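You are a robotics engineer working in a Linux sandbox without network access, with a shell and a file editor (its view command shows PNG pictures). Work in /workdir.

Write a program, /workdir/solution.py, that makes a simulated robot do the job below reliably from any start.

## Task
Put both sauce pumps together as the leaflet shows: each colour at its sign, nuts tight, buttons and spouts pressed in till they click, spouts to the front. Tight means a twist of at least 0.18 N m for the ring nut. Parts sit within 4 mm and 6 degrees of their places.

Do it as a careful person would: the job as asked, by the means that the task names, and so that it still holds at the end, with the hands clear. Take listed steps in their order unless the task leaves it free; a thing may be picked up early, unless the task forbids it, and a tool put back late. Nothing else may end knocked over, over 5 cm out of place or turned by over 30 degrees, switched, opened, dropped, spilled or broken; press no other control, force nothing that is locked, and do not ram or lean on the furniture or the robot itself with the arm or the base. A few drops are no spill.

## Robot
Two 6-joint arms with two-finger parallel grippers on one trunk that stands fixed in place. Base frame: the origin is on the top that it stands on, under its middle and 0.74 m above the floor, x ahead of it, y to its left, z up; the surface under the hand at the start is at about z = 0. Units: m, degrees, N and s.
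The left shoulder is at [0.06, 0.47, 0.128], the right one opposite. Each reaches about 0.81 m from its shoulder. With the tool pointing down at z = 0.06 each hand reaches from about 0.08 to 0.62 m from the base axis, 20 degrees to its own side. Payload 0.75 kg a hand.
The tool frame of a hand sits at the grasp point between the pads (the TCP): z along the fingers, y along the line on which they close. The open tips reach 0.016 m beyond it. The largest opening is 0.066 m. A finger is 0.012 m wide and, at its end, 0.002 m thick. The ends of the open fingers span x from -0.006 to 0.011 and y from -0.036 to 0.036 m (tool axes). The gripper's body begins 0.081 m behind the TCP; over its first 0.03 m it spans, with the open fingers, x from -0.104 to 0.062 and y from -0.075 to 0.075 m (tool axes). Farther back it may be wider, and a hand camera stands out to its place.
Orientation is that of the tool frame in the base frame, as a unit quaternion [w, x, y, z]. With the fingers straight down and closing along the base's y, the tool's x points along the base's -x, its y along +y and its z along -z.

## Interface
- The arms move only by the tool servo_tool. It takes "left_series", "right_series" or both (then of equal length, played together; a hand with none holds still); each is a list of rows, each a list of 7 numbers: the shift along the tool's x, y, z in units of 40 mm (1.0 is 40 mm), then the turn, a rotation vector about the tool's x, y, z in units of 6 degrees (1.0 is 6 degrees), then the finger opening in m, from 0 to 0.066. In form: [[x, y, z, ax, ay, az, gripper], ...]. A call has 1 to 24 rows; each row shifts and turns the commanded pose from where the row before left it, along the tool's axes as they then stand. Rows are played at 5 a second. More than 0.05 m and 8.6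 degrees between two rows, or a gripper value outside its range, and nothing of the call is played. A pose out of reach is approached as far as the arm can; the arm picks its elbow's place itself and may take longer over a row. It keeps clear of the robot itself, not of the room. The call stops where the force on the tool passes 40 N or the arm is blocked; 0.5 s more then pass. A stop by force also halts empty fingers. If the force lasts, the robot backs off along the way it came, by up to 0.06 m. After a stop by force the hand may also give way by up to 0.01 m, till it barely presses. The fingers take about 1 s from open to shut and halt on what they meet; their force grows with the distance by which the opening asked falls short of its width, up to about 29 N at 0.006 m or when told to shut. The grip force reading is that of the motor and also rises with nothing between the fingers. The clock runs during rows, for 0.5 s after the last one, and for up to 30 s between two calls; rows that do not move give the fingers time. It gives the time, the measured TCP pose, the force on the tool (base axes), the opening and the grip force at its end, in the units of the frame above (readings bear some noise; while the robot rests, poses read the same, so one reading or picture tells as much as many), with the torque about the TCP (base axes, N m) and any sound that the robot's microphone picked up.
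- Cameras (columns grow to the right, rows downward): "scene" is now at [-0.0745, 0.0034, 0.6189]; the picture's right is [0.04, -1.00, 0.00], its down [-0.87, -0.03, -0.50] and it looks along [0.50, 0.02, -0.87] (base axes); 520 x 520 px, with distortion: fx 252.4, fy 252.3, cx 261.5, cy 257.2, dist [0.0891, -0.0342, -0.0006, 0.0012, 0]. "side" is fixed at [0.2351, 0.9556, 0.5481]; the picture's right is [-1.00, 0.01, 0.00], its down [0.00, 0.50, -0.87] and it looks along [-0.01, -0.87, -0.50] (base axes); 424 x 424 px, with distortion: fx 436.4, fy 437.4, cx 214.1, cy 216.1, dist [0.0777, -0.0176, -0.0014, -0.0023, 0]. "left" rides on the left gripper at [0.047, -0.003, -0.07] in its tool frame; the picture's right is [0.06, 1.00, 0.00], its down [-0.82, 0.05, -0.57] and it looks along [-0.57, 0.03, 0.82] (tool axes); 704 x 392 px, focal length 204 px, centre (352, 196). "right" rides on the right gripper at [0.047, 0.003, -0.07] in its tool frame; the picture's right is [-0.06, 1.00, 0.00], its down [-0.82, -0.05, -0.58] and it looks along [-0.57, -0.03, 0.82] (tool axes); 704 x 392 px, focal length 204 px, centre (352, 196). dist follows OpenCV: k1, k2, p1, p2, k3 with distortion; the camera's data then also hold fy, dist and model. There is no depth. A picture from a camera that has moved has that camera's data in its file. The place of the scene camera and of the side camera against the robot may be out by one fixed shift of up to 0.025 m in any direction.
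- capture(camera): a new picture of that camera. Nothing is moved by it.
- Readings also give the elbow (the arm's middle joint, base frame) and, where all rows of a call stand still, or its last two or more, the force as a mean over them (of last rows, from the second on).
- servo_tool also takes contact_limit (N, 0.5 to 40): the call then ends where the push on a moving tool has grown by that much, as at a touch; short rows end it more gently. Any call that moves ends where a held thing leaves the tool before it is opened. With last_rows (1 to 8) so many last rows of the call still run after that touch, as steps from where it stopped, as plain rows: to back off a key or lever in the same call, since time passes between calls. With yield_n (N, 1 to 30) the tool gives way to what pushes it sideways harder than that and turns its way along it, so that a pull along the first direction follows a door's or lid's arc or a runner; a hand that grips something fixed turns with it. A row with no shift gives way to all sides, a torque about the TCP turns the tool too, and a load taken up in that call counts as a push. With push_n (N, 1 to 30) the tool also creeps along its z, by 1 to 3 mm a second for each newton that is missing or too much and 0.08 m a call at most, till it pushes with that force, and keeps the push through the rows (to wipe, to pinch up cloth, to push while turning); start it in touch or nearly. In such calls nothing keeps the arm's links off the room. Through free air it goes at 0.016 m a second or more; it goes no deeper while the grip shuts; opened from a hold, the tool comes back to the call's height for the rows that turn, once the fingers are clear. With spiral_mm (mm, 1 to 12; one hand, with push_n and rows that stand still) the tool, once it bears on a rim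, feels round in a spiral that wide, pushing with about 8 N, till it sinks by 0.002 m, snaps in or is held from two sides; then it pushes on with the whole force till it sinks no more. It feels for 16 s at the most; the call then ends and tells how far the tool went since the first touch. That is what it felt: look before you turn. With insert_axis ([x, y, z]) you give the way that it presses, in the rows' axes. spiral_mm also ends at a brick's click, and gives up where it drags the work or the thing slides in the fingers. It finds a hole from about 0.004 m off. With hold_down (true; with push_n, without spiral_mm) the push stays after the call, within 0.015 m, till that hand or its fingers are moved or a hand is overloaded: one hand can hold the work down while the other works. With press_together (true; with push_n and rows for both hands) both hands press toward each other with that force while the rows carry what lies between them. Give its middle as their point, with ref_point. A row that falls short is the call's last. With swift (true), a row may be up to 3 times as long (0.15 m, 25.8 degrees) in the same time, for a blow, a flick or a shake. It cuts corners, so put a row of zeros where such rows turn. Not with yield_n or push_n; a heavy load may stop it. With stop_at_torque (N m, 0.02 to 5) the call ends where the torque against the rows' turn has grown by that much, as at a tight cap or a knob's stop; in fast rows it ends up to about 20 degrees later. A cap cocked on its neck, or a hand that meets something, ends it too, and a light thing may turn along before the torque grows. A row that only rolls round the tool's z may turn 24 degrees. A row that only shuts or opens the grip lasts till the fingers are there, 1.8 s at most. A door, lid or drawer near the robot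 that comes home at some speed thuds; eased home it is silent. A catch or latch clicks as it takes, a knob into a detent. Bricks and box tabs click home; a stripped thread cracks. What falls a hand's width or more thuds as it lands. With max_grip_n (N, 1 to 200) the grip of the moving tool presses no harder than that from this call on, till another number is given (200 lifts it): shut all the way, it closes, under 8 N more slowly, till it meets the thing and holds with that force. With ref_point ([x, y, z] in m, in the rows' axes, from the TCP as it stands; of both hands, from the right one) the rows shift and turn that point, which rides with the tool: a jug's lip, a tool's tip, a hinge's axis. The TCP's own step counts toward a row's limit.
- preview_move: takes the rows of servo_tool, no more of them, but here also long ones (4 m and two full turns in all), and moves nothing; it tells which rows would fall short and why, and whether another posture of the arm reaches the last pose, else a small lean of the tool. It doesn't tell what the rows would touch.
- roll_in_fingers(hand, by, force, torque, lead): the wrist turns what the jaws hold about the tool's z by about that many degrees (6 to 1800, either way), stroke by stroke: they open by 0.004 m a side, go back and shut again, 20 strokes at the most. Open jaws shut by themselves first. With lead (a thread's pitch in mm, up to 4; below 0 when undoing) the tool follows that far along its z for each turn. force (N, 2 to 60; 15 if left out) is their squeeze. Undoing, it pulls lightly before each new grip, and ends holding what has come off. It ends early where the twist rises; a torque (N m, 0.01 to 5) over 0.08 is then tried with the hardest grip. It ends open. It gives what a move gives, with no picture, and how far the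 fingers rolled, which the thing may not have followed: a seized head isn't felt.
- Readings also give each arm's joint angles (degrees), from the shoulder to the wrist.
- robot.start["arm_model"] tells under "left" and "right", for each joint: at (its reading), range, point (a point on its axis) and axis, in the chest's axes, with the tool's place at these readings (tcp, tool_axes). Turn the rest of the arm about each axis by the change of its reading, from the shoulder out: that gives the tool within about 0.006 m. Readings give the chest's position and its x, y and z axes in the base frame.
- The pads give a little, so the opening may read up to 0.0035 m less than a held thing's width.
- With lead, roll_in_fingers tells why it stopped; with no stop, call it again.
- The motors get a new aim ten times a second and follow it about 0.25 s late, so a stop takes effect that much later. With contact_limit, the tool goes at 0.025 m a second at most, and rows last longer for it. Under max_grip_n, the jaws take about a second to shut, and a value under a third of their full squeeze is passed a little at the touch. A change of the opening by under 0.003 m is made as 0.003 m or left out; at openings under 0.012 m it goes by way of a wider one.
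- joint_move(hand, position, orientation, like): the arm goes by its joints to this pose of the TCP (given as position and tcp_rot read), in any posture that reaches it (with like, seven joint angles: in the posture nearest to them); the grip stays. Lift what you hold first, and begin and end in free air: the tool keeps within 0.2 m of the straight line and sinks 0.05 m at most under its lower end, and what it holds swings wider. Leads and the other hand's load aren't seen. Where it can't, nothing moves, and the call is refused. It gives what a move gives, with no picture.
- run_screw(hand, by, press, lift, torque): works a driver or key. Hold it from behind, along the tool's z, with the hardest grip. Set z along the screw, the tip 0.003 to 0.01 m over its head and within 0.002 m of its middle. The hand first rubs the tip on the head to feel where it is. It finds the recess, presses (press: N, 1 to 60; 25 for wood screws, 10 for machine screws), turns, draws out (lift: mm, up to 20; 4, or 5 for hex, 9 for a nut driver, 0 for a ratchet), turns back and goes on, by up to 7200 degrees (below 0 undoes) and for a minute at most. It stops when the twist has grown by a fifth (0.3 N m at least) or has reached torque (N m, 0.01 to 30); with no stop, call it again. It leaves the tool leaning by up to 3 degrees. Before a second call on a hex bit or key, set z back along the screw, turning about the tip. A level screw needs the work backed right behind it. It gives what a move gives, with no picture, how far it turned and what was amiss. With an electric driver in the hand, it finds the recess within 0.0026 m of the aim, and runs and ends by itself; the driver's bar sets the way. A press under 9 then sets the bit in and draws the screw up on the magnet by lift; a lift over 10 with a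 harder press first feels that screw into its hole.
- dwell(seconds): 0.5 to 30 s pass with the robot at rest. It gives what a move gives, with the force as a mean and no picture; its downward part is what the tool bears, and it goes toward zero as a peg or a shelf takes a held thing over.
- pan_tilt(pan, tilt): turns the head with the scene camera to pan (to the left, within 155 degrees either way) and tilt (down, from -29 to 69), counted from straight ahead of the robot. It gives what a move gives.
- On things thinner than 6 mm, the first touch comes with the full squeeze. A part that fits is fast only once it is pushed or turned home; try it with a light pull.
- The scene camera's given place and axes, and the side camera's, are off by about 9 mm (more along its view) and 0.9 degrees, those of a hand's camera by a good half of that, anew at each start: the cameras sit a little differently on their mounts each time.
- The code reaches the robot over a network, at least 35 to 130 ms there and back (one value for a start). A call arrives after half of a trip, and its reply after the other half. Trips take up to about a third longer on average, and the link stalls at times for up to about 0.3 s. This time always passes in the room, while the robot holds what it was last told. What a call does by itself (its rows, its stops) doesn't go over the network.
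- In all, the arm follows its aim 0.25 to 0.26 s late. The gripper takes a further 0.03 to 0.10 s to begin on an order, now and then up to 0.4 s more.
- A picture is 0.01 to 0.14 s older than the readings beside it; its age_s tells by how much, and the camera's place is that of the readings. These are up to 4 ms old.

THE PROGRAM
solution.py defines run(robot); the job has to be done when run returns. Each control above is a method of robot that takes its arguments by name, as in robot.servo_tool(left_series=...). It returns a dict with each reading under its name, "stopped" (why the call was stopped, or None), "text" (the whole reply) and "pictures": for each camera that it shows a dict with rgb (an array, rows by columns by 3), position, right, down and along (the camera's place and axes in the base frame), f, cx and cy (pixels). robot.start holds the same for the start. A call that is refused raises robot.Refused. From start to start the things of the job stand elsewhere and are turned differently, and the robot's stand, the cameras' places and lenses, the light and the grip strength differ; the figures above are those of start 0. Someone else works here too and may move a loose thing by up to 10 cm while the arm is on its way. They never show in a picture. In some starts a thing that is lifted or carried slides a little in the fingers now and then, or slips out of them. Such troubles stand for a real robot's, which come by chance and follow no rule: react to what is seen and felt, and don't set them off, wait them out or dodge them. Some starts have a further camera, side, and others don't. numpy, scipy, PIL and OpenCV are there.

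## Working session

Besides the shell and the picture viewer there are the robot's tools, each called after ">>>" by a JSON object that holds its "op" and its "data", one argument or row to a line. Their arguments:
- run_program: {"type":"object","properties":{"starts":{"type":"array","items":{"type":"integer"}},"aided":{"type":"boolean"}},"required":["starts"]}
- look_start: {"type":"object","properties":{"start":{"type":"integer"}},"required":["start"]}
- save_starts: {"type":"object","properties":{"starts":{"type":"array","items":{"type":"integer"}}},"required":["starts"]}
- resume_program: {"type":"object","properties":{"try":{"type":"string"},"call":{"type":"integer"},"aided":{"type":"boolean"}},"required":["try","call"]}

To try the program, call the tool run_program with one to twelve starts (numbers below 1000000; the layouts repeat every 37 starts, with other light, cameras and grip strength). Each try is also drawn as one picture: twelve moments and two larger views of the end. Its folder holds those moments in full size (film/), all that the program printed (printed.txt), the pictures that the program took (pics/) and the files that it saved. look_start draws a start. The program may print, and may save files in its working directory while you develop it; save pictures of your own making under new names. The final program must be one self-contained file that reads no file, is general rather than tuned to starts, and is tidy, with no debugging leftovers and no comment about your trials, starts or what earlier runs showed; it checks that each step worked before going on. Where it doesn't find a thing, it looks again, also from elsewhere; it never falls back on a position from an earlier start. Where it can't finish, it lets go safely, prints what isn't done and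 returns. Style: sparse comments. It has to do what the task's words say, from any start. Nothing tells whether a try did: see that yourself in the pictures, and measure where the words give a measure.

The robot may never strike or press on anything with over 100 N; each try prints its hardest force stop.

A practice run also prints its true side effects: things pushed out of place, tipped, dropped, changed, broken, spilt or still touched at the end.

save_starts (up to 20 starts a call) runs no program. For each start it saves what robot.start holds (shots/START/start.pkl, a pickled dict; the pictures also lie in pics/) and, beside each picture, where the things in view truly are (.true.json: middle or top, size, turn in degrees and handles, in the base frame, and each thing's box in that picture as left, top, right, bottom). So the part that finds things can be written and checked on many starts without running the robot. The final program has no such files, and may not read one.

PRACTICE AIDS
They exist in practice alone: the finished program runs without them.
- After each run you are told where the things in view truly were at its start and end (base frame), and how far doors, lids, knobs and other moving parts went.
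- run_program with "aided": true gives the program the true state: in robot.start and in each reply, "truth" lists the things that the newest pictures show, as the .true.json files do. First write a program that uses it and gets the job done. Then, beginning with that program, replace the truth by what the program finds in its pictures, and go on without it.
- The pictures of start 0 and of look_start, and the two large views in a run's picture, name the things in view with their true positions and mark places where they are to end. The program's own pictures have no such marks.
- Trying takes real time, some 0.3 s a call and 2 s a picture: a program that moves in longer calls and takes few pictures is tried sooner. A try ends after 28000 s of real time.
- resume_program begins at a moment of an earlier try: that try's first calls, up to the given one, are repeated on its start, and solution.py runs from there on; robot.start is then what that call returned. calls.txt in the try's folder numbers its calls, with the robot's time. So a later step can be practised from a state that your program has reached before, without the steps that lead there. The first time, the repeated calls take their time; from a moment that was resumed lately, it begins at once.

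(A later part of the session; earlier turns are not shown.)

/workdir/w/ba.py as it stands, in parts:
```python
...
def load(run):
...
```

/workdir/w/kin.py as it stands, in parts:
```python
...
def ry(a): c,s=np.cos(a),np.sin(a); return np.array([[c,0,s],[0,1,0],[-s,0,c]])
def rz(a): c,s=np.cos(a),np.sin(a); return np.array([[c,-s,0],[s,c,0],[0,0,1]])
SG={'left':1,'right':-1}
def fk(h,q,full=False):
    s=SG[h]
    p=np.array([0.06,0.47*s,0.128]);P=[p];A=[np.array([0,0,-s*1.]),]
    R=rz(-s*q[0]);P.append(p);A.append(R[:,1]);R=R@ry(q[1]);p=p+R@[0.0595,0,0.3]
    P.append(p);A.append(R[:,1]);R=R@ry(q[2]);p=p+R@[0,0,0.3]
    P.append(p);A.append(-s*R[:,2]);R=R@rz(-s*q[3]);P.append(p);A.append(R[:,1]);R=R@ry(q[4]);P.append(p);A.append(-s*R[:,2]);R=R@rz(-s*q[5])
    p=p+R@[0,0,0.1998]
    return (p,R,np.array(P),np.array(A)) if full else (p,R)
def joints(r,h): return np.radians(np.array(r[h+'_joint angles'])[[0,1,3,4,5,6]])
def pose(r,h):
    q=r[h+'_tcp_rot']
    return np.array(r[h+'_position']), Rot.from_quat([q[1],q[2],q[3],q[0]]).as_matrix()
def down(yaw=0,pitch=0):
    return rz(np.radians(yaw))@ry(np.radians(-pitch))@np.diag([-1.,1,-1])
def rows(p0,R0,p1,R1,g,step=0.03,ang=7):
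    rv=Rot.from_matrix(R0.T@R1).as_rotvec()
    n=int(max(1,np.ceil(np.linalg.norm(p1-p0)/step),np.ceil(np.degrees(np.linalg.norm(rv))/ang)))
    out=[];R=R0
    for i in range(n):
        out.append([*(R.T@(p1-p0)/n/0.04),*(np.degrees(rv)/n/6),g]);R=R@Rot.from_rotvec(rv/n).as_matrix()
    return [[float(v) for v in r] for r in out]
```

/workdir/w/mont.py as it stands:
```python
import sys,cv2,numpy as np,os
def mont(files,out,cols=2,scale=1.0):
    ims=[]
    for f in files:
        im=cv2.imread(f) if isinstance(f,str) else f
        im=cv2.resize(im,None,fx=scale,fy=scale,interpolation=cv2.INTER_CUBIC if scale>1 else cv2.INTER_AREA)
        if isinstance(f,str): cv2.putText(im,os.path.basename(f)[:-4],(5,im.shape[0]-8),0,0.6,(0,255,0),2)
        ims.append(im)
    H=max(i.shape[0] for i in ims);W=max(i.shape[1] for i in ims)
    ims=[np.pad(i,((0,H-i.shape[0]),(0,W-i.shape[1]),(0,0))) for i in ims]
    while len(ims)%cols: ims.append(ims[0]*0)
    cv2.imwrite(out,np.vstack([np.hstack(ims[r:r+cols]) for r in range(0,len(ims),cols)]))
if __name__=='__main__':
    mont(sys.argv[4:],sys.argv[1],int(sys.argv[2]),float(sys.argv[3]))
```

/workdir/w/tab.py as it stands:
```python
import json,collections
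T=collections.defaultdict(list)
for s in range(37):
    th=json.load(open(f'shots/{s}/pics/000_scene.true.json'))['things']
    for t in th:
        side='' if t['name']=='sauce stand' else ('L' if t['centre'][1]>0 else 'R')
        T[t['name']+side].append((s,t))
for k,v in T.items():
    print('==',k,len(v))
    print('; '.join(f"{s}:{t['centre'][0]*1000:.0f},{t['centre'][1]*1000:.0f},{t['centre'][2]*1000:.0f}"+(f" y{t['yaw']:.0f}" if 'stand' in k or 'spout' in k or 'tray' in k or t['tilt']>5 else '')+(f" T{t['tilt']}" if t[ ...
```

```bash
cd /workdir; cat > w/fit1.py <<'E'
import sys;sys.path.insert(0,'/workdir/w')
from kin import *
from scipy.optimize import least_squares
np.set_printoptions(precision=2,suppress=True,linewidth=200)
def grav(h,q):
    p,R,P,A=fk(h,q,True)
    ms=[(1,(P[1]+P[2])/2,0.8),(2,(P[2]+P[3])/2,0.75),(4,P[3]+0.08*R[:,2],0.7)]
    t=np.zeros(6)
    for j in range(6):
        for k,c,m in ms:
            if k>=j or (k==4): t[j]+=A[j]@np.cross(c-P[j],[0,0,-9.81*m])
    return t
for run in sys.argv[1:]:
  V,X,TT=pickle.load(open(f'{run}/ba.pkl','rb'))
  prev={}
  for v in V:
    h=v['h'];v['q']=joints(v['r'],h);v['g']=grav(h,v['q'])
    v['p0'],v['R0']=pose(v['r'],h)
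    v['dq']=np.tanh((v['q']-prev.get(h,v['q']))/0.01);prev[h]=v['q']
  V=[v for v in V if v['n']>30]
  for mode in ['mount','off','off+grav','off+grav+back','off+gain']:
    def res(x,pr=True):
        out=[];G=Rot.from_rotvec(x[:3]).as_matrix()
        for v in V:
            h=v['h'];y=x[7:37] if h=='left' else x[37:]
            dq=np.zeros(6)
            if 'off' in mode: dq=dq+y[6:12]
            if 'grav' in mode: dq=dq+y[12:18]*v['g']
            if 'back' in mode: dq=dq+y[18:24]*v['dq']
            if 'gain' in mode: dq=dq+y[24:30]*(v['q']-[0.8,0,1.6,0,1.4,0.3])
            p0,R0=fk(h,v['q']);p1,R1=fk(h,v['q']+dq)
            D=R1@R0.T;C=p1+D@(v['C']-p0)+R1@y[:3];R=D@v['R']@Rot.from_rotvec(y[3:6]).as_matrix()
            Ct=G@(v['Ct']-[.3,0,.3])*(1+x[6])+[.3,0,.3]+x[3:6];Rt=G@v['Rt']
            w=np.sqrt(min(v['n'],100)/100)
            out.append(np.r_[(Ct-C)*1000,np.degrees(Rot.from_matrix(Rt@R.T).as_rotvec())*5]*w)
        out=np.array(out)
        return np.r_[out.ravel(),x/0.05] if pr else out
    s=least_squares(res,np.zeros(67),loss='soft_l1',max_nfev=12);x=s.x
    o=res(x,False);print(run,mode,'rms mm',np.sqrt((o[:,:3]**2).mean(0)),'deg',np.sqrt((o[:,3:]**2).mean(0))/5)
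    print('  gauge',np.degrees(x[:3]),x[3:6]*1000,x[6]*100)
    for y in (x[7:37],x[37:]): print('  mount',y[:3]*1000,np.degrees(y[3:6]),'off',np.degrees(y[6:12]),'grav',np.degrees(y[12:18]),'back',np.degrees(y[18:24]),'gain',y[24:]*100)
E
export OMP_NUM_THREADS=1; time (python3 w/fit1.py runs/005_start0 > w/o0.txt & python3 w/fit1.py runs/005_start1 > w/o1.txt; wait); cat w/o0.txt w/o1.txt
```

```text
runs/005_start0 mount rms mm [0.99 1.09 1.62] deg [0.53 0.89 0.41]
  gauge [ 0.1  -0.24  0.04] [ 1.03  2.89 -6.77] -0.783749781184345
  mount [ 4.43 -0.4   7.15] [-0.34  2.09  3.69] off [ 0.  0. -0.  0.  0. -0.] grav [ 0. -0. -0.  0.  0. -0.] back [ 0.  0. -0. -0. -0. -0.] gain [-0. -0. -0.  0.  0.  0.]
  mount [-7.58  2.02  7.87] [ 1.9  -2.37  0.31] off [0. 0. 0. 0. 0. 0.] grav [0. 0. 0. 0. 0. 0.] back [0. 0. 0. 0. 0. 0.] gain [0. 0. 0. 0. 0. 0.]
runs/005_start0 off rms mm [0.74 0.69 0.99] deg [0.24 0.26 0.14]
  gauge [ 0.35 -0.33 -0.12] [  2.35   3.32 -11.77] -0.5679188652741578
  mount [ 2.54 -1.94  6.11] [-0.34  0.77  0.98] off [ 0.81  0.37  0.55 -2.84  0.3  -0.35] grav [ 0. -0.  0. -0.  0.  0.] back [ 0.  0. -0.  0.  0.  0.] gain [-0. -0. -0.  0.  0. -0.]
  mount [-6.47  3.98  6.62] [ 0.18 -0.71  0.36] off [-0.41  1.07  0.23 -0.33  0.68  0.71] grav [0. 0. 0. 0. 0. 0.] back [0. 0. 0. 0. 0. 0.] gain [0. 0. 0. 0. 0. 0.]
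runs/005_start0 off+grav rms mm [2.17 1.7  1.73] deg [0.66 0.46 0.21]
  gauge [-0.22  0.45  0.35] [ 0.75  2.68 -8.82] -0.15540931403429187
  mount [ 2.96 -1.8   3.79] [-0.43  0.54  0.86] off [ 0.36  0.04  0.08 -1.2   0.04 -0.39] grav [-0.    0.08  0.26 -0.    0.   -0.  ] back [-0. -0.  0.  0. -0. -0.] gain [ 0. -0.  0.  0.  0. -0.]
  mount [-8.48  3.09 -4.95] [ 0.24 -0.48  0.2 ] off [-0.44  0.25  0.12 -0.09  0.32  0.45] grav [ 0.    0.21  0.37 -0.    0.03  0.  ] back [0. 0. 0. 0. 0. 0.] gain [0. 0. 0. 0. 0. 0.]
runs/005_start0 off+grav+back rms mm [2.08 1.58 1.74] deg [0.64 0.46 0.21]
  gauge [-0.24  0.45  0.35] [ 0.93  2.78 -8.9 ] -0.13773610441990258
  mount [ 3.05 -1.57  3.75] [-0.43  0.54  0.87] off [ 0.37  0.04  0.08 -1.21  0.04 -0.4 ] grav [-0.    0.09  0.25 -0.    0.   -0.  ] back [ 0.06  0.    0.11  0.1  -0.02  0.  ] gain [0. 0. 0. 0. 0. 0.]
  mount [-8.47  2.99 -4.97] [ 0.24 -0.48  0.2 ] off [-0.44  0.25  0.12 -0.09  0.32  0.45] grav [ 0.    0.23  0.36 -0.    0.02  0.  ] back [ 0.01 -0.13 -0.05  0.09  0.01  0.02] gain [0. 0. 0. 0. 0. 0.]
runs/005_start0 off+gain rms mm [0.73 0.68 1.  ] deg [0.25 0.26 0.14]
  gauge [ 0.3  -0.32 -0.11] [  2.22   3.15 -11.64] -0.5293505548240122
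  mount [ 2.72 -2.14  6.29] [-0.35  0.77  0.97] off [ 0.79  0.37  0.52 -2.8   0.29 -0.35] grav [ 0. -0. -0.  0. -0.  0.] back [ 0.  0.  0.  0.  0. -0.] gain [ 0.07  0.28  0.31 -0.    0.07 -0.2 ]
  mount [-6.44  3.78  6.19] [ 0.2  -0.72  0.34] off [-0.4   1.05  0.28 -0.35  0.69  0.7 ] grav [-0. -0.  0. -0. -0.  0.] back [-0.  0.  0.  0.  0. -0.] gain [ 0.15 -0.19 -0.33  0.08  0.12  0.15]
runs/005_start1 mount rms mm [1.49 2.95 2.13] deg [0.33 0.81 0.31]
  gauge [0.25 0.44 0.52] [ 2.44  3.02 -1.86] -0.05928415263688851
  mount [ 4.99  1.33 -1.04] [-1.22 -0.8   0.49] off [ 0.  0.  0.  0. -0. -0.] grav [-0. -0.  0. -0.  0. -0.] back [ 0. -0.  0. -0. -0. -0.] gain [ 0. -0. -0. -0. -0.  0.]
  mount [-7.73 -5.87  3.22] [ 0.22 -0.1   0.84] off [0. 0. 0. 0. 0. 0.] grav [0. 0. 0. 0. 0. 0.] back [0. 0. 0. 0. 0. 0.] gain [0. 0. 0. 0. 0. 0.]
runs/005_start1 off rms mm [1.22 2.25 1.67] deg [0.16 0.47 0.18]
  gauge [-0.02  0.02  0.09] [2.34 1.26 0.76] -0.057990366107601415
  mount [3.68 2.78 2.11] [-0.46 -0.23  0.33] off [ 0.48 -0.44 -0.47 -0.2  -0.58 -0.41] grav [ 0. -0. -0.  0.  0.  0.] back [-0. -0. -0. -0.  0. -0.] gain [-0. -0.  0. -0. -0.  0.]
  mount [-5.48 -3.67 -0.38] [ 0.2  -0.11  0.49] off [-0.57  0.09  0.04  0.29  0.07  0.45] grav [0. 0. 0. 0. 0. 0.] back [0. 0. 0. 0. 0. 0.] gain [0. 0. 0. 0. 0. 0.]
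runs/005_start1 off+grav rms mm [0.52 0.43 0.53] deg [0.13 0.11 0.06]
  gauge [-0.74 -0.58 -1.48] [ 2.46 -6.63 -3.19] 0.40379582478436216
  mount [-0.71  5.48 -0.1 ] [ 0.15 -0.15  1.02] off [ 1.03  0.19  0.03  0.17 -4.08 -0.96] grav [-0.   -0.02  0.22  0.01  0.24 -0.  ] back [-0.  0.  0.  0.  0. -0.] gain [-0. -0.  0. -0.  0. -0.]
  mount [-1.82 -1.63  2.99] [-0.05 -0.57  1.04] off [-1.01 -1.15  0.34  0.07  1.15  1.21] grav [-0.    0.1   0.1   0.7   0.48  0.  ] back [0. 0. 0. 0. 0. 0.] gain [0. 0. 0. 0. 0. 0.]
runs/005_start1 off+grav+back rms mm [0.52 0.43 0.53] deg [0.13 0.1  0.06]
  gauge [-0.75 -0.59 -1.47] [ 2.55 -6.56 -2.91] 0.41767044090207067
  mount [-0.8   5.55 -0.09] [ 0.12 -0.15  1.02] off [ 1.02  0.17  0.02  0.19 -4.02 -0.96] grav [-0.   -0.01  0.21 -0.26  0.23  0.  ] back [ 0.01  0.01  0.01 -0.02  0.02 -0.01] gain [ 0. -0.  0. -0.  0.  0.]
  mount [-1.95 -1.61  2.79] [-0.02 -0.57  1.04] off [-1.01 -1.14  0.27  0.05  1.17  1.2 ] grav [0.   0.09 0.12 0.99 0.43 0.  ] back [ 0.    0.03  0.    0.02 -0.03 -0.02] gain [0. 0. 0. 0. 0. 0.]
runs/005_start1 off+gain rms mm [1.19 2.2  1.48] deg [0.17 0.46 0.18]
  gauge [-0.02  0.01  0.09] [2.38 1.35 0.74] -0.05306980863963298
  mount [3.64 2.86 2.14] [-0.47 -0.22  0.33] off [ 0.48 -0.44 -0.46 -0.19 -0.57 -0.41] grav [-0.  0.  0.  0.  0. -0.] back [-0.  0. -0. -0.  0.  0.] gain [ 0.1   0.33 -0.21 -0.01 -0.01 -0.09]
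  mount [-5.47 -3.52 -0.37] [ 0.19 -0.1   0.48] off [-0.56  0.09  0.03  0.29  0.06  0.45] grav [ 0. -0.  0. -0. -0. -0.] back [-0. -0.  0.  0.  0. -0.] gain [-0.23 -0.14  0.06  0.02  0.03  0.1 ]
real	0m56.317s
user	1m33.231s
sys	0m0.160s
```

```bash
cd /workdir; python3 - <<'E'
s=open('w/fit1.py').read()
s=s.replace("s=least_squares(res,np.zeros(67),loss='soft_l1',max_nfev=12);x=s.x","""x=np.zeros(67)
    for it in range(3):
        r0=res(x);J=np.array([(res(x+1e-5*e)-r0)/1e-5 for e in np.eye(67)]).T
        w=np.ones(len(r0))
        for _ in range(8):
            d=np.linalg.lstsq(J*w[:,None],-r0*w,rcond=None)[0];w=1/(1+((r0+J@d)/1.0)**2)**.5
        x=x+d
    print('  sd',np.degrees(np.sqrt(np.diag(np.linalg.inv(J.T@J))))[13:25]*0.5)""")
s=s.replace("['mount','off','off+grav','off+grav+back','off+gain']","['off','off+grav','off+grav+back','off+grav+gain']")
open('w/fit1.py','w').write(s)
E
export OMP_NUM_THREADS=1; time (python3 w/fit1.py runs/005_start0 > w/o0.txt & python3 w/fit1.py runs/005_start1 > w/o1.txt; wait); cat w/o0.txt w/o1.txt
```

```text
  sd [0.04 0.05 0.1  0.04 0.1  1.01 1.43 1.43 1.43 1.43 1.43 1.43]
runs/005_start0 off rms mm [0.56 0.4  0.73] deg [0.07 0.14 0.05]
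  gauge [ 0.73 -1.08 -0.18] [ 1.15  3.69 -9.8 ] -0.5366672195187421
  mount [ 3.31 -1.9   3.26] [-0.08  0.37  0.15] off [ 1.49  0.36  0.45 -4.6   0.34  0.07] grav [-0.  0. -0.  0. -0.  0.] back [-0. -0.  0. -0.  0.  0.] gain [ 0. -0.  0. -0. -0.  0.]
  mount [-6.39  2.72 11.57] [-0.26 -0.48  0.71] off [ 0.2   0.86 -0.47 -0.92  1.4   1.29] grav [0. 0. 0. 0. 0. 0.] back [ 0.  0.  0.  0.  0. -0.] gain [0. 0. 0. 0. 0. 0.]
  sd [0.04 0.07 0.54 0.04 0.11 1.01 1.43 0.01 0.16 0.32 0.21 1.43]
runs/005_start0 off+grav rms mm [0.56 0.39 0.75] deg [0.07 0.14 0.05]
  gauge [ 0.75 -1.13 -0.15] [  1.09   4.01 -10.3 ] -0.5269044936921592
  mount [ 3.37 -1.94  4.03] [-0.08  0.4   0.14] off [ 1.49  0.17  0.42 -4.64  0.32  0.06] grav [-0.    0.02  0.02  0.12  0.58 -0.  ] back [-0. -0.  0. -0. -0. -0.] gain [ 0.  0. -0.  0.  0.  0.]
  mount [-6.47  2.72 12.  ] [-0.26 -0.46  0.66] off [ 0.23  0.88 -2.79 -0.94  1.38  1.34] grav [ 0.   -0.01  0.73  0.2  -0.67  0.  ] back [ 0.  0. -0.  0.  0.  0.] gain [ 0.  0. -0.  0.  0.  0.]
  sd [0.04 0.07 0.54 0.04 0.11 1.01 1.43 0.01 0.16 0.35 0.23 1.43]
runs/005_start0 off+grav+back rms mm [0.56 0.39 0.74] deg [0.07 0.14 0.05]
  gauge [ 0.75 -1.13 -0.15] [  1.07   3.97 -10.39] -0.5393767097862112
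  mount [ 3.38 -1.89  4.07] [-0.08  0.4   0.14] off [ 1.5   0.18  0.44 -4.64  0.31  0.07] grav [0.   0.03 0.01 0.07 0.7  0.  ] back [-0.01  0.    0.03 -0.01  0.02 -0.01] gain [ 0.  0. -0.  0.  0. -0.]
  mount [-6.47  2.73 12.1 ] [-0.26 -0.48  0.68] off [ 0.23  0.88 -2.63 -0.93  1.39  1.32] grav [-0.   -0.01  0.68  0.37 -0.67 -0.  ] back [-0.01  0.01  0.02  0.02  0.    0.01] gain [ 0. -0.  0.  0.  0.  0.]
  sd [0.04 0.59 0.71 0.04 0.12 1.01 1.43 0.14 0.21 1.24 0.37 1.43]
runs/005_start0 off+grav+gain rms mm [0.51 0.36 0.72] deg [0.07 0.14 0.05]
  gauge [ 0.75 -1.12 -0.16] [  1.07   3.92 -11.12] -0.3913486763997843
  mount [ 3.7  -1.86  4.79] [-0.07  0.35  0.18] off [ 1.47  0.73  0.46 -4.65  0.3   0.11] grav [-0.   -0.1  -0.01 -0.06  1.2   0.  ] back [ 0. -0. -0.  0.  0.  0.] gain [-0.01  1.61  0.62 -0.35  0.59 -0.03]
  mount [-6.16  2.62 12.81] [-0.27 -0.5   0.76] off [ 0.21  0.49 -1.37 -0.94  1.3   1.24] grav [0.   0.09 0.27 0.27 0.98 0.  ] back [-0. -0. -0. -0.  0. -0.] gain [ 0.1  -0.21  0.95  0.    1.37 -0.  ]
  sd [0.04 0.05 0.11 0.05 0.11 1.   1.43 1.43 1.43 1.43 1.43 1.43]
runs/005_start1 off rms mm [0.54 0.39 0.55] deg [0.12 0.1  0.04]
  gauge [-0.61 -0.51 -1.38] [ 3.04 -5.92 -0.89] 0.3307303091317482
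  mount [-1.02  5.65  0.37] [-0.   -0.18  0.99] off [ 0.99  0.13  0.12  0.15 -3.14 -0.91] grav [ 0.  0. -0.  0. -0. -0.] back [-0. -0.  0. -0.  0.  0.] gain [ 0. -0.  0. -0. -0.  0.]
  mount [-1.39 -1.59  0.47] [ 0.12 -0.43  0.92] off [-1.12 -0.44  0.39  0.15  0.95  1.18] grav [-0. -0.  0. -0. -0. -0.] back [0. 0. 0. 0. 0. 0.] gain [-0.  0. -0.  0.  0.  0.]
  sd [0.04 0.08 0.58 0.05 0.12 1.   1.43 0.01 0.17 0.32 0.23 1.43]
runs/005_start1 off+grav rms mm [0.52 0.37 0.55] deg [0.12 0.09 0.04]
  gauge [-0.62 -0.51 -1.41] [ 2.83 -6.14 -1.25] 0.36184886230495467
  mount [-1.02  5.62  0.75] [ 0.   -0.17  0.98] off [ 1.02  0.09  0.02  0.15 -3.18 -0.92] grav [-0.    0.01  0.04 -0.01  0.23  0.  ] back [ 0. -0. -0.  0.  0.  0.] gain [ 0.  0.  0.  0.  0. -0.]
  mount [-1.52 -1.46  1.43] [ 0.13 -0.45  0.94] off [-1.1  -0.76  0.53  0.14  0.98  1.21] grav [ 0.    0.05 -0.03  0.7   0.56  0.  ] back [ 0. -0. -0.  0. -0.  0.] gain [-0. -0.  0.  0.  0.  0.]
  sd [0.04 0.08 0.59 0.05 0.12 1.   1.43 0.01 0.18 0.35 0.25 1.43]
runs/005_start1 off+grav+back rms mm [0.52 0.37 0.54] deg [0.12 0.09 0.04]
  gauge [-0.63 -0.52 -1.41] [ 2.79 -6.15 -1.2 ] 0.36263383250503656
  mount [-1.    5.64  0.79] [ 0.   -0.17  0.98] off [ 1.03  0.1   0.03  0.15 -3.19 -0.92] grav [-0.    0.    0.03 -0.15  0.26 -0.  ] back [ 0.    0.01  0.01 -0.02  0.01 -0.01] gain [ 0. -0. -0. -0.  0. -0.]
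  mount [-1.53 -1.39  1.42] [ 0.12 -0.45  0.93] off [-1.11 -0.77  0.39  0.13  1.01  1.2 ] grav [ 0.    0.05  0.01  1.05  0.43 -0.  ] back [-0.01  0.01 -0.01  0.03 -0.02 -0.02] gain [0. 0. 0. 0. 0. 0.]
  sd [0.05 0.66 0.76 0.05 0.13 1.   1.43 0.15 0.23 1.23 0.4  1.43]
runs/005_start1 off+grav+gain rms mm [0.51 0.36 0.55] deg [0.12 0.09 0.04]
  gauge [-0.63 -0.53 -1.41] [ 2.71 -6.05 -1.01] 0.43414037390309657
  mount [-0.98  5.68  0.77] [-0.01 -0.19  1.01] off [ 1.01 -0.06  0.22  0.16 -3.14 -0.9 ] grav [ 0.    0.03 -0.02 -0.07  0.22  0.  ] back [-0. -0. -0.  0. -0. -0.] gain [ 0.18 -0.18  0.05 -0.05 -0.06  0.01]
  mount [-1.33 -1.33  1.85] [ 0.11 -0.46  0.94] off [-1.13 -0.31  0.47  0.14  1.12  1.19] grav [ 0.   -0.06 -0.05  0.35  0.63  0.  ] back [-0.  0.  0.  0.  0. -0.] gain [ 0.12  1.26  0.32 -0.38  0.09 -0.09]
real	0m15.937s
user	0m27.463s
sys	0m0.129s
```

```bash
cd /workdir
python3 - <<'E'
import pickle,numpy as np,cv2
V,X,TT=pickle.load(open('runs/005_start0/ba.pkl','rb'))
im=np.full((1000,1500,3),255,np.uint8)
for x in X:
    c=cv2.applyColorMap(np.uint8([[np.clip((x[2]+0.02)/0.3*255,0,255)]]),cv2.COLORMAP_JET)[0,0].tolist()
    cv2.circle(im,(int(500-x[1]*700),int(800-x[0]*700)),2,c,-1)
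    cv2.circle(im,(int(950+x[0]*600),int(600-x[2]*600)),1,c,-1)
for g in np.arange(-0.2,1,0.1):
    cv2.line(im,(0,int(800-g*700)),(20,int(800-g*700)),0);cv2.putText(im,f'{g:.1f}',(22,int(800-g*700)),0,0.4,0)
    cv2.putText(im,f'|{g:.1f}',(int(950+g*600),700),0,0.4,0)
cv2.imwrite('w/a.png',im)
print(np.histogram(X[:,2],np.arange(-0.03,0.05,0.004)))
E
```

```text
(array([ 0,  3,  3,  7,  9, 33, 25, 56, 77, 74, 67, 61, 47, 35, 34, 44, 57,
       28, 27]), array([-0.03 , -0.026, -0.022, -0.018, -0.014, -0.01 , -0.006, -0.002,
        0.002,  0.006,  0.01 ,  0.014,  0.018,  0.022,  0.026,  0.03 ,
        0.034,  0.038,  0.042,  0.046]))
```

View /workdir/w/a.png

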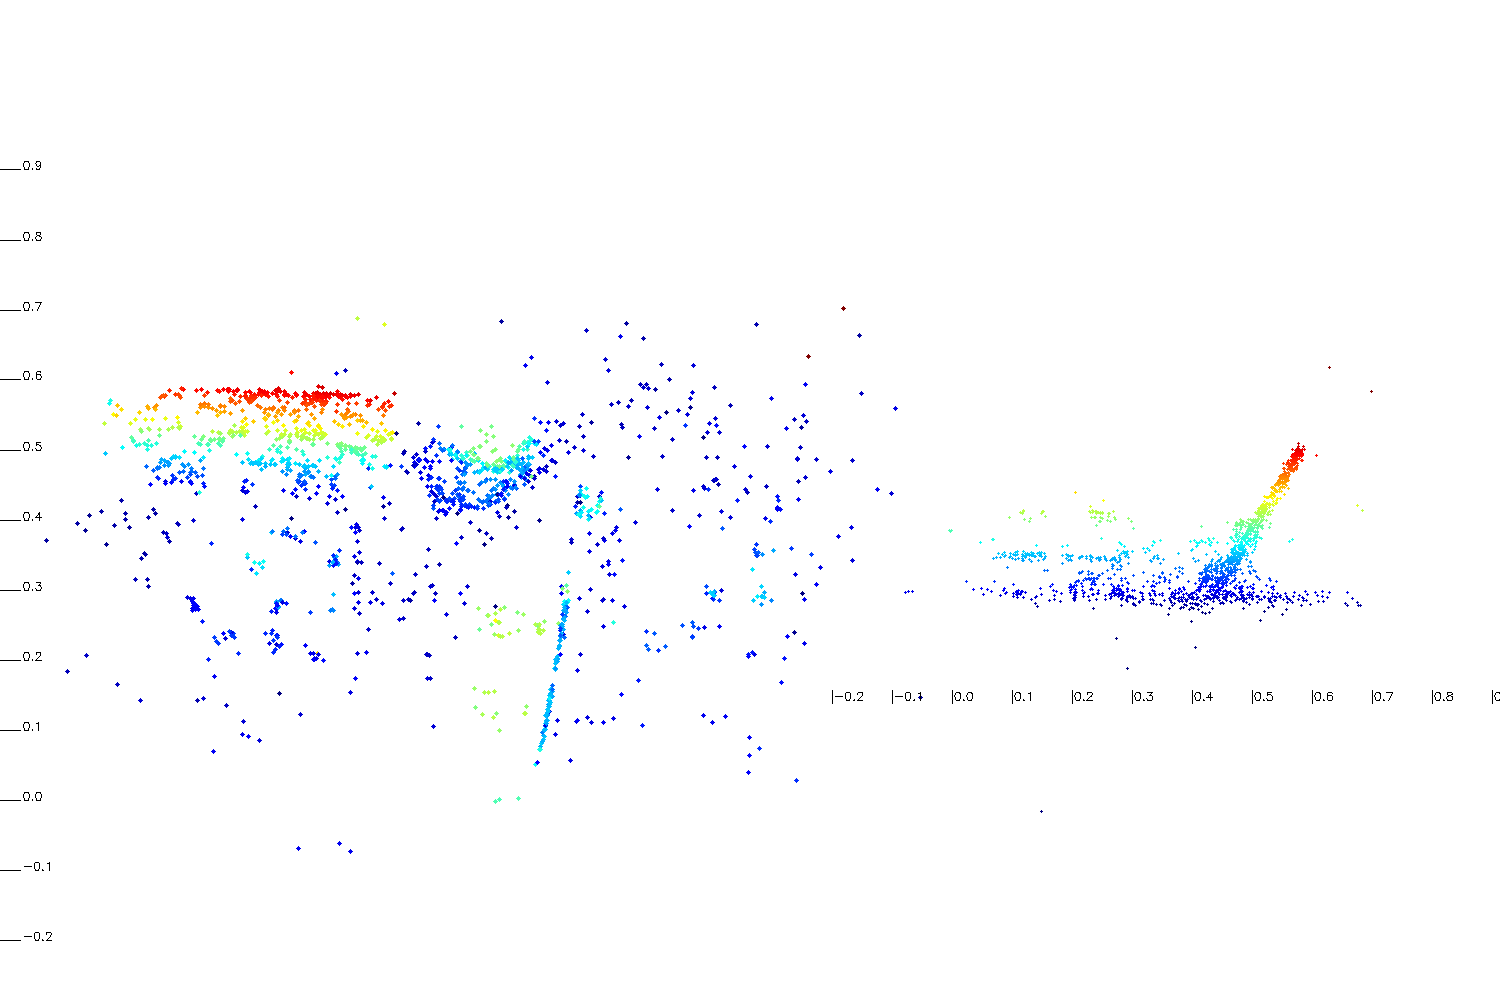

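```bash
cd /workdir; df -h . | tail -1; du -sh runs/*; cat >> w/kin.py <<'E'
def ik(h,p,R):
    s=SG[h];w=p-0.1998*R[:,2]-[0.06,0.47*s,0.128]
    head=np.arctan2(w[1],w[0]);r=np.hypot(w[0],w[1]);d=np.linalg.norm(w);a=np.hypot(.0595,.3);b=.3;o=np.arctan2(.0595,.3)
    if d>a+b: return None
    q1=np.arctan2(r,w[2])-np.arccos((a*a+d*d-b*b)/(2*a*d))-o
    q2=np.pi-np.arccos((a*a+b*b-d*d)/(2*a*b))+o
    M=(rz(head)@ry(q1+q2)).T@R
    return np.array([-s*head,q1,q2,-s*np.arctan2(M[1,2],M[0,2]),np.arccos(np.clip(M[2,2],-1,1)),-s*np.arctan2(M[2,1],-M[2,0])])
E
python3 - <<'E'
import sys;sys.path.insert(0,'w')
from kin import *
np.set_printoptions(precision=2,suppress=True,linewidth=200)
M={h:[] for h in SG}
for s in range(37):
    d=pickle.load(open(f'shots/{s}/start.pkl','rb'))
    for h in SG:
        m=d['arm_model'][h];R=np.array(m['tool_axes']).T;p=np.array(m['tcp'])+[0,0,.128];c=d['pictures'][h]
        M[h].append(np.r_[R.T@(c['position']-p)*1000,R.T@c['right']*1000,R.T@c['along']*1000])
for h in SG: print(np.mean(M[h],0),np.std(M[h],0))
for run in ['005_start0','005_start1']:
  L=pickle.load(open(f'runs/{run}/log.pkl','rb'))
  for h in SG:
    E=[];prev=None
    for i,(n,k,r,p,cmd) in enumerate(L[:-2]):
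        if n=='servo_tool' and h+'_series' in k and L[i+1][0]=='capture':
            qc=ik(h,*cmd[h]);q=ik(h,*pose(r,h));q2=ik(h,*pose(L[i+2][2],h))
            if prev is not None: E.append(np.degrees([qc-prev,q-qc,q2-q,q]))
            prev=qc
    E=np.array(E)[:50]
    for j in range(6):
        pos=E[E[:,0,j]>4];neg=E[E[:,0,j]<-4]
        print(run,h,j,'up: %.2f±%.2f creep %.2f'%(np.median(pos[:,1,j]),pos[:,1,j].std(),np.median(pos[:,2,j])),'dn: %.2f±%.2f creep %.2f'%(np.median(neg[:,1,j]),neg[:,1,j].std(),np.median(neg[:,2,j])))
E
```

```text
/dev/vda        252G  1.7G   80G   3% /
1.5M	runs/002_start1
12M	runs/004_start0
71M	runs/005_start0
71M	runs/005_start1
[  47.22   -2.81  -69.42   60.17  998.19   -0.11 -574.06   34.7   818.07] [0.72 0.74 0.38 0.96 0.06 0.95 0.71 0.92 0.47]
[  47.41    2.95  -70.12  -59.38  998.24   -0.14 -574.11  -34.06  818.06] [1.02 0.73 0.52 0.97 0.08 0.92 0.66 0.95 0.47]
005_start0 left 0 up: 0.08±0.18 creep 0.01 dn: 0.06±0.27 creep -0.01
005_start0 left 1 up: -0.76±0.22 creep 0.04 dn: 0.49±0.41 creep -0.03
005_start0 left 2 up: -0.19±0.23 creep 0.05 dn: 0.68±0.28 creep -0.09
005_start0 left 3 up: -0.31±0.32 creep 0.00 dn: -0.11±0.50 creep -0.00
005_start0 left 4 up: -0.07±0.21 creep 0.03 dn: 0.31±0.29 creep -0.01
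005_start0 left 5 up: -0.13±0.32 creep -0.02 dn: 0.10±0.36 creep 0.01
005_start0 right 0 up: -0.09±0.23 creep 0.01 dn: -0.53±0.41 creep -0.02
005_start0 right 1 up: -0.81±0.17 creep 0.03 dn: 0.65±0.33 creep -0.02
005_start0 right 2 up: -0.10±0.16 creep 0.04 dn: 0.75±0.27 creep -0.07
005_start0 right 3 up: 0.04±0.43 creep -0.00 dn: 0.34±0.47 creep 0.00
005_start0 right 4 up: -0.41±0.16 creep 0.04 dn: 0.08±0.29 creep -0.02
005_start0 right 5 up: -0.44±0.52 creep 0.00 dn: -0.06±0.45 creep 0.00
005_start1 left 0 up: 0.19±0.22 creep 0.01 dn: 0.17±0.29 creep -0.01
005_start1 left 1 up: -0.81±0.25 creep 0.02 dn: 0.56±0.41 creep -0.03
005_start1 left 2 up: -0.17±0.29 creep 0.04 dn: 0.69±0.40 creep -0.06
005_start1 left 3 up: -0.38±0.39 creep 0.00 dn: -0.17±0.43 creep -0.00
005_start1 left 4 up: -0.17±0.22 creep 0.04 dn: 0.22±0.35 creep -0.02
005_start1 left 5 up: -0.08±0.36 creep -0.01 dn: 0.27±0.40 creep 0.00
005_start1 right 0 up: -0.12±0.29 creep 0.01 dn: -0.54±0.34 creep -0.01
005_start1 right 1 up: -0.98±0.22 creep 0.03 dn: 0.73±0.39 creep -0.03
005_start1 right 2 up: -0.21±0.32 creep 0.04 dn: 0.69±0.19 creep -0.07
005_start1 right 3 up: 0.07±0.46 creep -0.00 dn: 0.46±0.55 creep -0.00
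005_start1 right 4 up: -0.32±0.17 creep 0.04 dn: 0.19±0.34 creep -0.01
005_start1 right 5 up: -0.46±0.44 creep -0.01 dn: -0.11±0.50 creep 0.00
```

```bash
cd /workdir; cat w/kin.py > solution.py; cat >> solution.py <<'E'
LOG=[]
def run(robot):
    st={'r':robot.start}
    cmd={h:pose(robot.start,h) for h in SG}
    tag=['']
    def call(name,**k):
        r=getattr(robot,name)(**k)
        LOG.append((name,k,{a:b for a,b in r.items() if a!='pictures'},tag[0],dict(cmd)))
        if 'clock' in r: st['r']=r
        return r
    def jm(h,p,R):
        x,y,z,w=Rot.from_matrix(R).as_quat();cmd[h]=(p,R)
        r=call('joint_move',hand=h,position=[float(v) for v in p],orientation=[float(w),float(x),float(y),float(z)])
        return r
    def path(h,Q,**k):
        rr=[]
        for q in Q:
            p,R=fk(h,q);rr+=rows(*cmd[h],p,R,0.066);cmd[h]=(p,R)
        for i in range(0,len(rr),24):
            r=call('servo_tool',**{h+'_series':rr[i:i+24]},**k)
        return r
    jm('right',np.array([0.2,-0.35,0.25]),down(0))
    h='left'
    for pi,q0 in enumerate(np.radians([[45,-20,110,0,80,20],[60,25,55,5,80,-20]])):
        tag[0]='jm';r=jm(h,*fk(h,q0))
        if pi==0: print(r['text'][:400])
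        for k in range(4): call('dwell',seconds=2)
        tag[0]='ramp';q=q0.copy()
        for d in [1]*12+[-1]*24+[1]*12:
            q=q+d*np.radians([0.1,0.15,-0.15,0.1,0.1,0.1]);path(h,[q])
        tag[0]='dither'
        rng=np.random.default_rng(pi)
        A=np.radians([0.3,1.1,-0.8,0.4,0.4,0.4])
        for k in range(8):
            q=q0+np.radians(rng.uniform(-2,2,6))
            path(h,[q]+[q+A*s for s in [1.3,1.3,-1.2,-1.2,1.05,1.05,-0.9,-0.9,.75,.75,-.6,-.6,0]])
        tag[0]='step'
        for k in range(16):
            q=q0+np.radians(rng.uniform(-3,3,6));path(h,[q]*3)
    tag[0]='touch'
    jm(h,np.array([0.2,0.2,0.2]),down(-60));jm(h,np.array([0.12,0.17,0.06]),down(-60))
    r=call('servo_tool',left_series=[[0,0,0.1,0,0,0,0.066]]*20,contact_limit=3);print(r['stopped'],r['left_position'],r['left_contact_force'],r['clock'])
    for k in range(3):
        r=call('servo_tool',left_series=[[0,0,0.1,0,0,0,0.066]]*5,contact_limit=10);print(r['stopped'],r['left_position'],r['left_contact_force'],r['clock'])
    r=call('servo_tool',left_series=[[0,0,0,0,0,0,0.066]]*3);print(r['stopped'],r['left_position'],r['left_contact_force'],r['clock'])
    r=call('servo_tool',left_series=[[0,0,-0.25,0,0,0,0.066]]*5);print(r['stopped'],r['left_position'],r['left_contact_force'],r['clock'])
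    r=call('servo_tool',left_series=[[0,0,0.25,0,0,0,0.066]]*3);print(r['stopped'],r['left_position'],r['left_contact_force'],r['clock'])
    for k in range(12):
        r=call('servo_tool',left_series=[[0,0,0.1,0,0,0,0.066]]*1);print(r['stopped'],r['left_position'],r['left_contact_force'],r['clock'])
    r=call('servo_tool',left_series=[[0,0,-0.25,0,0,0,0.066]]*10);print(r['stopped'],r['left_position'],r['left_contact_force'],r['clock'])
    pickle.dump(LOG,open('log.pkl','wb'))
E
```

```text
(no output)
```

>>> {"op": "run_program", "data": {
  "starts": [0]
}}

```text
start 0: the program ran to its end; ended at 233 s after 177 calls; force stops 1, the hardest at 40 N; side effects: none; picture: runs/006_start0/film.png
truly, at the start (base frame, m): sauce stand middle [0.199, -0.001, 0.071], turned -10.0 degrees; pump barrel middle [0.353, 0.351, 0.054], turned -167.0 degrees; valve ball middle [0.29, 0.438, 0.016], turned 134.0 degrees; pump spring middle [0.388, 0.295, 0.033], turned -150.0 degrees; red plunger middle [0.304, -0.298, 0.04], turned 33.0 degrees; pump barrel middle [0.429, -0.121, 0.046], turned 80.0 degrees; valve ball middle [0.423, -0.391, 0.008], turned -89.0 degrees; pump spring middle [0.194, -0.383, 0.033], turned 155.0 degrees; yellow plunger middle [0.289, 0.318, 0.04], turned 16.0 degrees; ring nut middle [0.237, 0.408, 0.022], turned -93.0 degrees; red pump button middle [0.232, 0.331, 0.022], turned -93.0 degrees; spout middle [0.322, 0.24, 0.044], turned -93.0 degrees; ring nut middle [0.225, -0.205, 0.022], turned -87.0 degrees; yellow pump button middle [0.242, -0.267, 0.022], turned 76.0 degrees; spout middle [0.328, -0.362, 0.044], turned -87.0 degrees; grey parts tray middle [0.287, 0.33, 0.015], turned -93.0 degrees
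truly, at the end (base frame, m): sauce stand middle [0.199, -0.001, 0.071], turned -10.0 degrees; pump barrel middle [0.353, 0.351, 0.054], turned -167.0 degrees; valve ball middle [0.29, 0.438, 0.016], turned 134.0 degrees; pump spring middle [0.388, 0.295, 0.033], turned -150.0 degrees; red plunger middle [0.304, -0.298, 0.04], turned 33.0 degrees; pump barrel middle [0.429, -0.121, 0.046], turned 80.0 degrees; valve ball middle [0.423, -0.391, 0.008], turned -89.0 degrees; pump spring middle [0.194, -0.383, 0.033], turned 155.0 degrees; yellow plunger middle [0.289, 0.318, 0.04], turned 16.0 degrees; ring nut middle [0.237, 0.408, 0.022], turned -93.0 degrees; red pump button middle [0.232, 0.331, 0.022], turned -93.0 degrees; spout middle [0.322, 0.24, 0.044], turned -93.0 degrees; ring nut middle [0.225, -0.205, 0.022], turned -87.0 degrees; yellow pump button middle [0.242, -0.267, 0.022], turned 76.0 degrees; spout middle [0.328, -0.362, 0.044], turned -87.0 degrees; grey parts tray middle [0.287, 0.33, 0.015], turned -93.0 degrees
clock: 3.8
left_position: [0.2649, 0.2639, 0.2274]
left_tcp_rot: [0.062, 0.215, 0.974, -0.04]
left_contact_force: [8.0, -9.6, 6.2]
left_moment: [0.25, 0.22, 0.07]
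left_grip_width: 0.066
left_grip_force: 0.1
left_joint angles: [45.1, -18.5, 0.0, 109.8, 0.1, 80.3, 20.1]
left_elbow: [0.0332, 0.498, 0.431]
right_position: [0.2006, -0.3485, 0.2474]
right_tcp_rot: [-0.008, 0.002, 1.0, -0.006]
right_cont
stopped in row 9 (left hand): the force on the tool changed by as much as was asked; the commanded pose now lies on the row's line, as far along as the tool got [0.1205, 0.1673, 0.0331] [-0.2, -0.4, -2.5] 211.4
stopped in row 4 (left hand): the force on the tool changed by as much as was asked; the commanded pose now lies on the row's line, as far along as the tool got [0.1216, 0.1636, 0.0315] [0.7, -2.3, -1.8] 212.8
stopped in row 4 (left hand): the force on the tool changed by as much as was asked; the commanded pose now lies on the row's line, as far along as the tool got [0.1217, 0.1606, 0.0299] [1.1, -2.5, -2.2] 214.3
stopped in row 4 (left hand): the force on the tool changed by as much as was asked; the commanded pose now lies on the row's line, as far along as the tool got [0.1215, 0.1601, 0.0295] [-0.7, 2.7, -1.9] 215.6
None [0.1214, 0.1604, 0.0297] [0.3, -2.8, -0.8] 216.9
None [0.1203, 0.1686, 0.0702] [0.6, 1.0, -8.8] 218.5
None [0.1219, 0.1607, 0.055] [1.5, -2.0, 6.7] 219.7
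None [0.1217, 0.1601, 0.0503] [1.2, -2.9, 5.4] 220.5
None [0.1216, 0.1601, 0.0465] [2.1, -1.9, 6.5] 221.4
None [0.1221, 0.1596, 0.0429] [1.2, -2.5, 7.1] 222.2
None [0.1215, 0.1597, 0.038] [1.1, -3.8, 5.5] 223.0
None [0.122, 0.1592, 0.0344] [0.6, -3.0, 6.4] 223.8
None [0.1218, 0.159, 0.031] [0.3, -2.1, 7.2] 224.7
None [0.1219, 0.1578, 0.0296] [-0.1, 4.8, 12.4] 225.5
None [0.1219, 0.1572, 0.0288] [-3.6, 12.1, 18.6] 226.3
None [0.1224, 0.1562, 0.028] [-3.8, 16.1, 22.0] 227.2
None [0.1225, 0.155, 0.0269] [-6.2, 22.6, 27.7] 228.0
stopped in row 1 (left hand): the force on the tool passed its limit at 40 N (the readings are from after the stop); the commanded pose is now the measured one [0.1225, 0.1541, 0.0265] [-0.6, -1.5, 0.4] 229.1
None [0.1231, 0.1522, 0.0265] [-0.9, -1.8, 5.5] 230.0
None [0.1209, 0.1658, 0.1126] [0.2, 0.3, -9.1] 232.6
```

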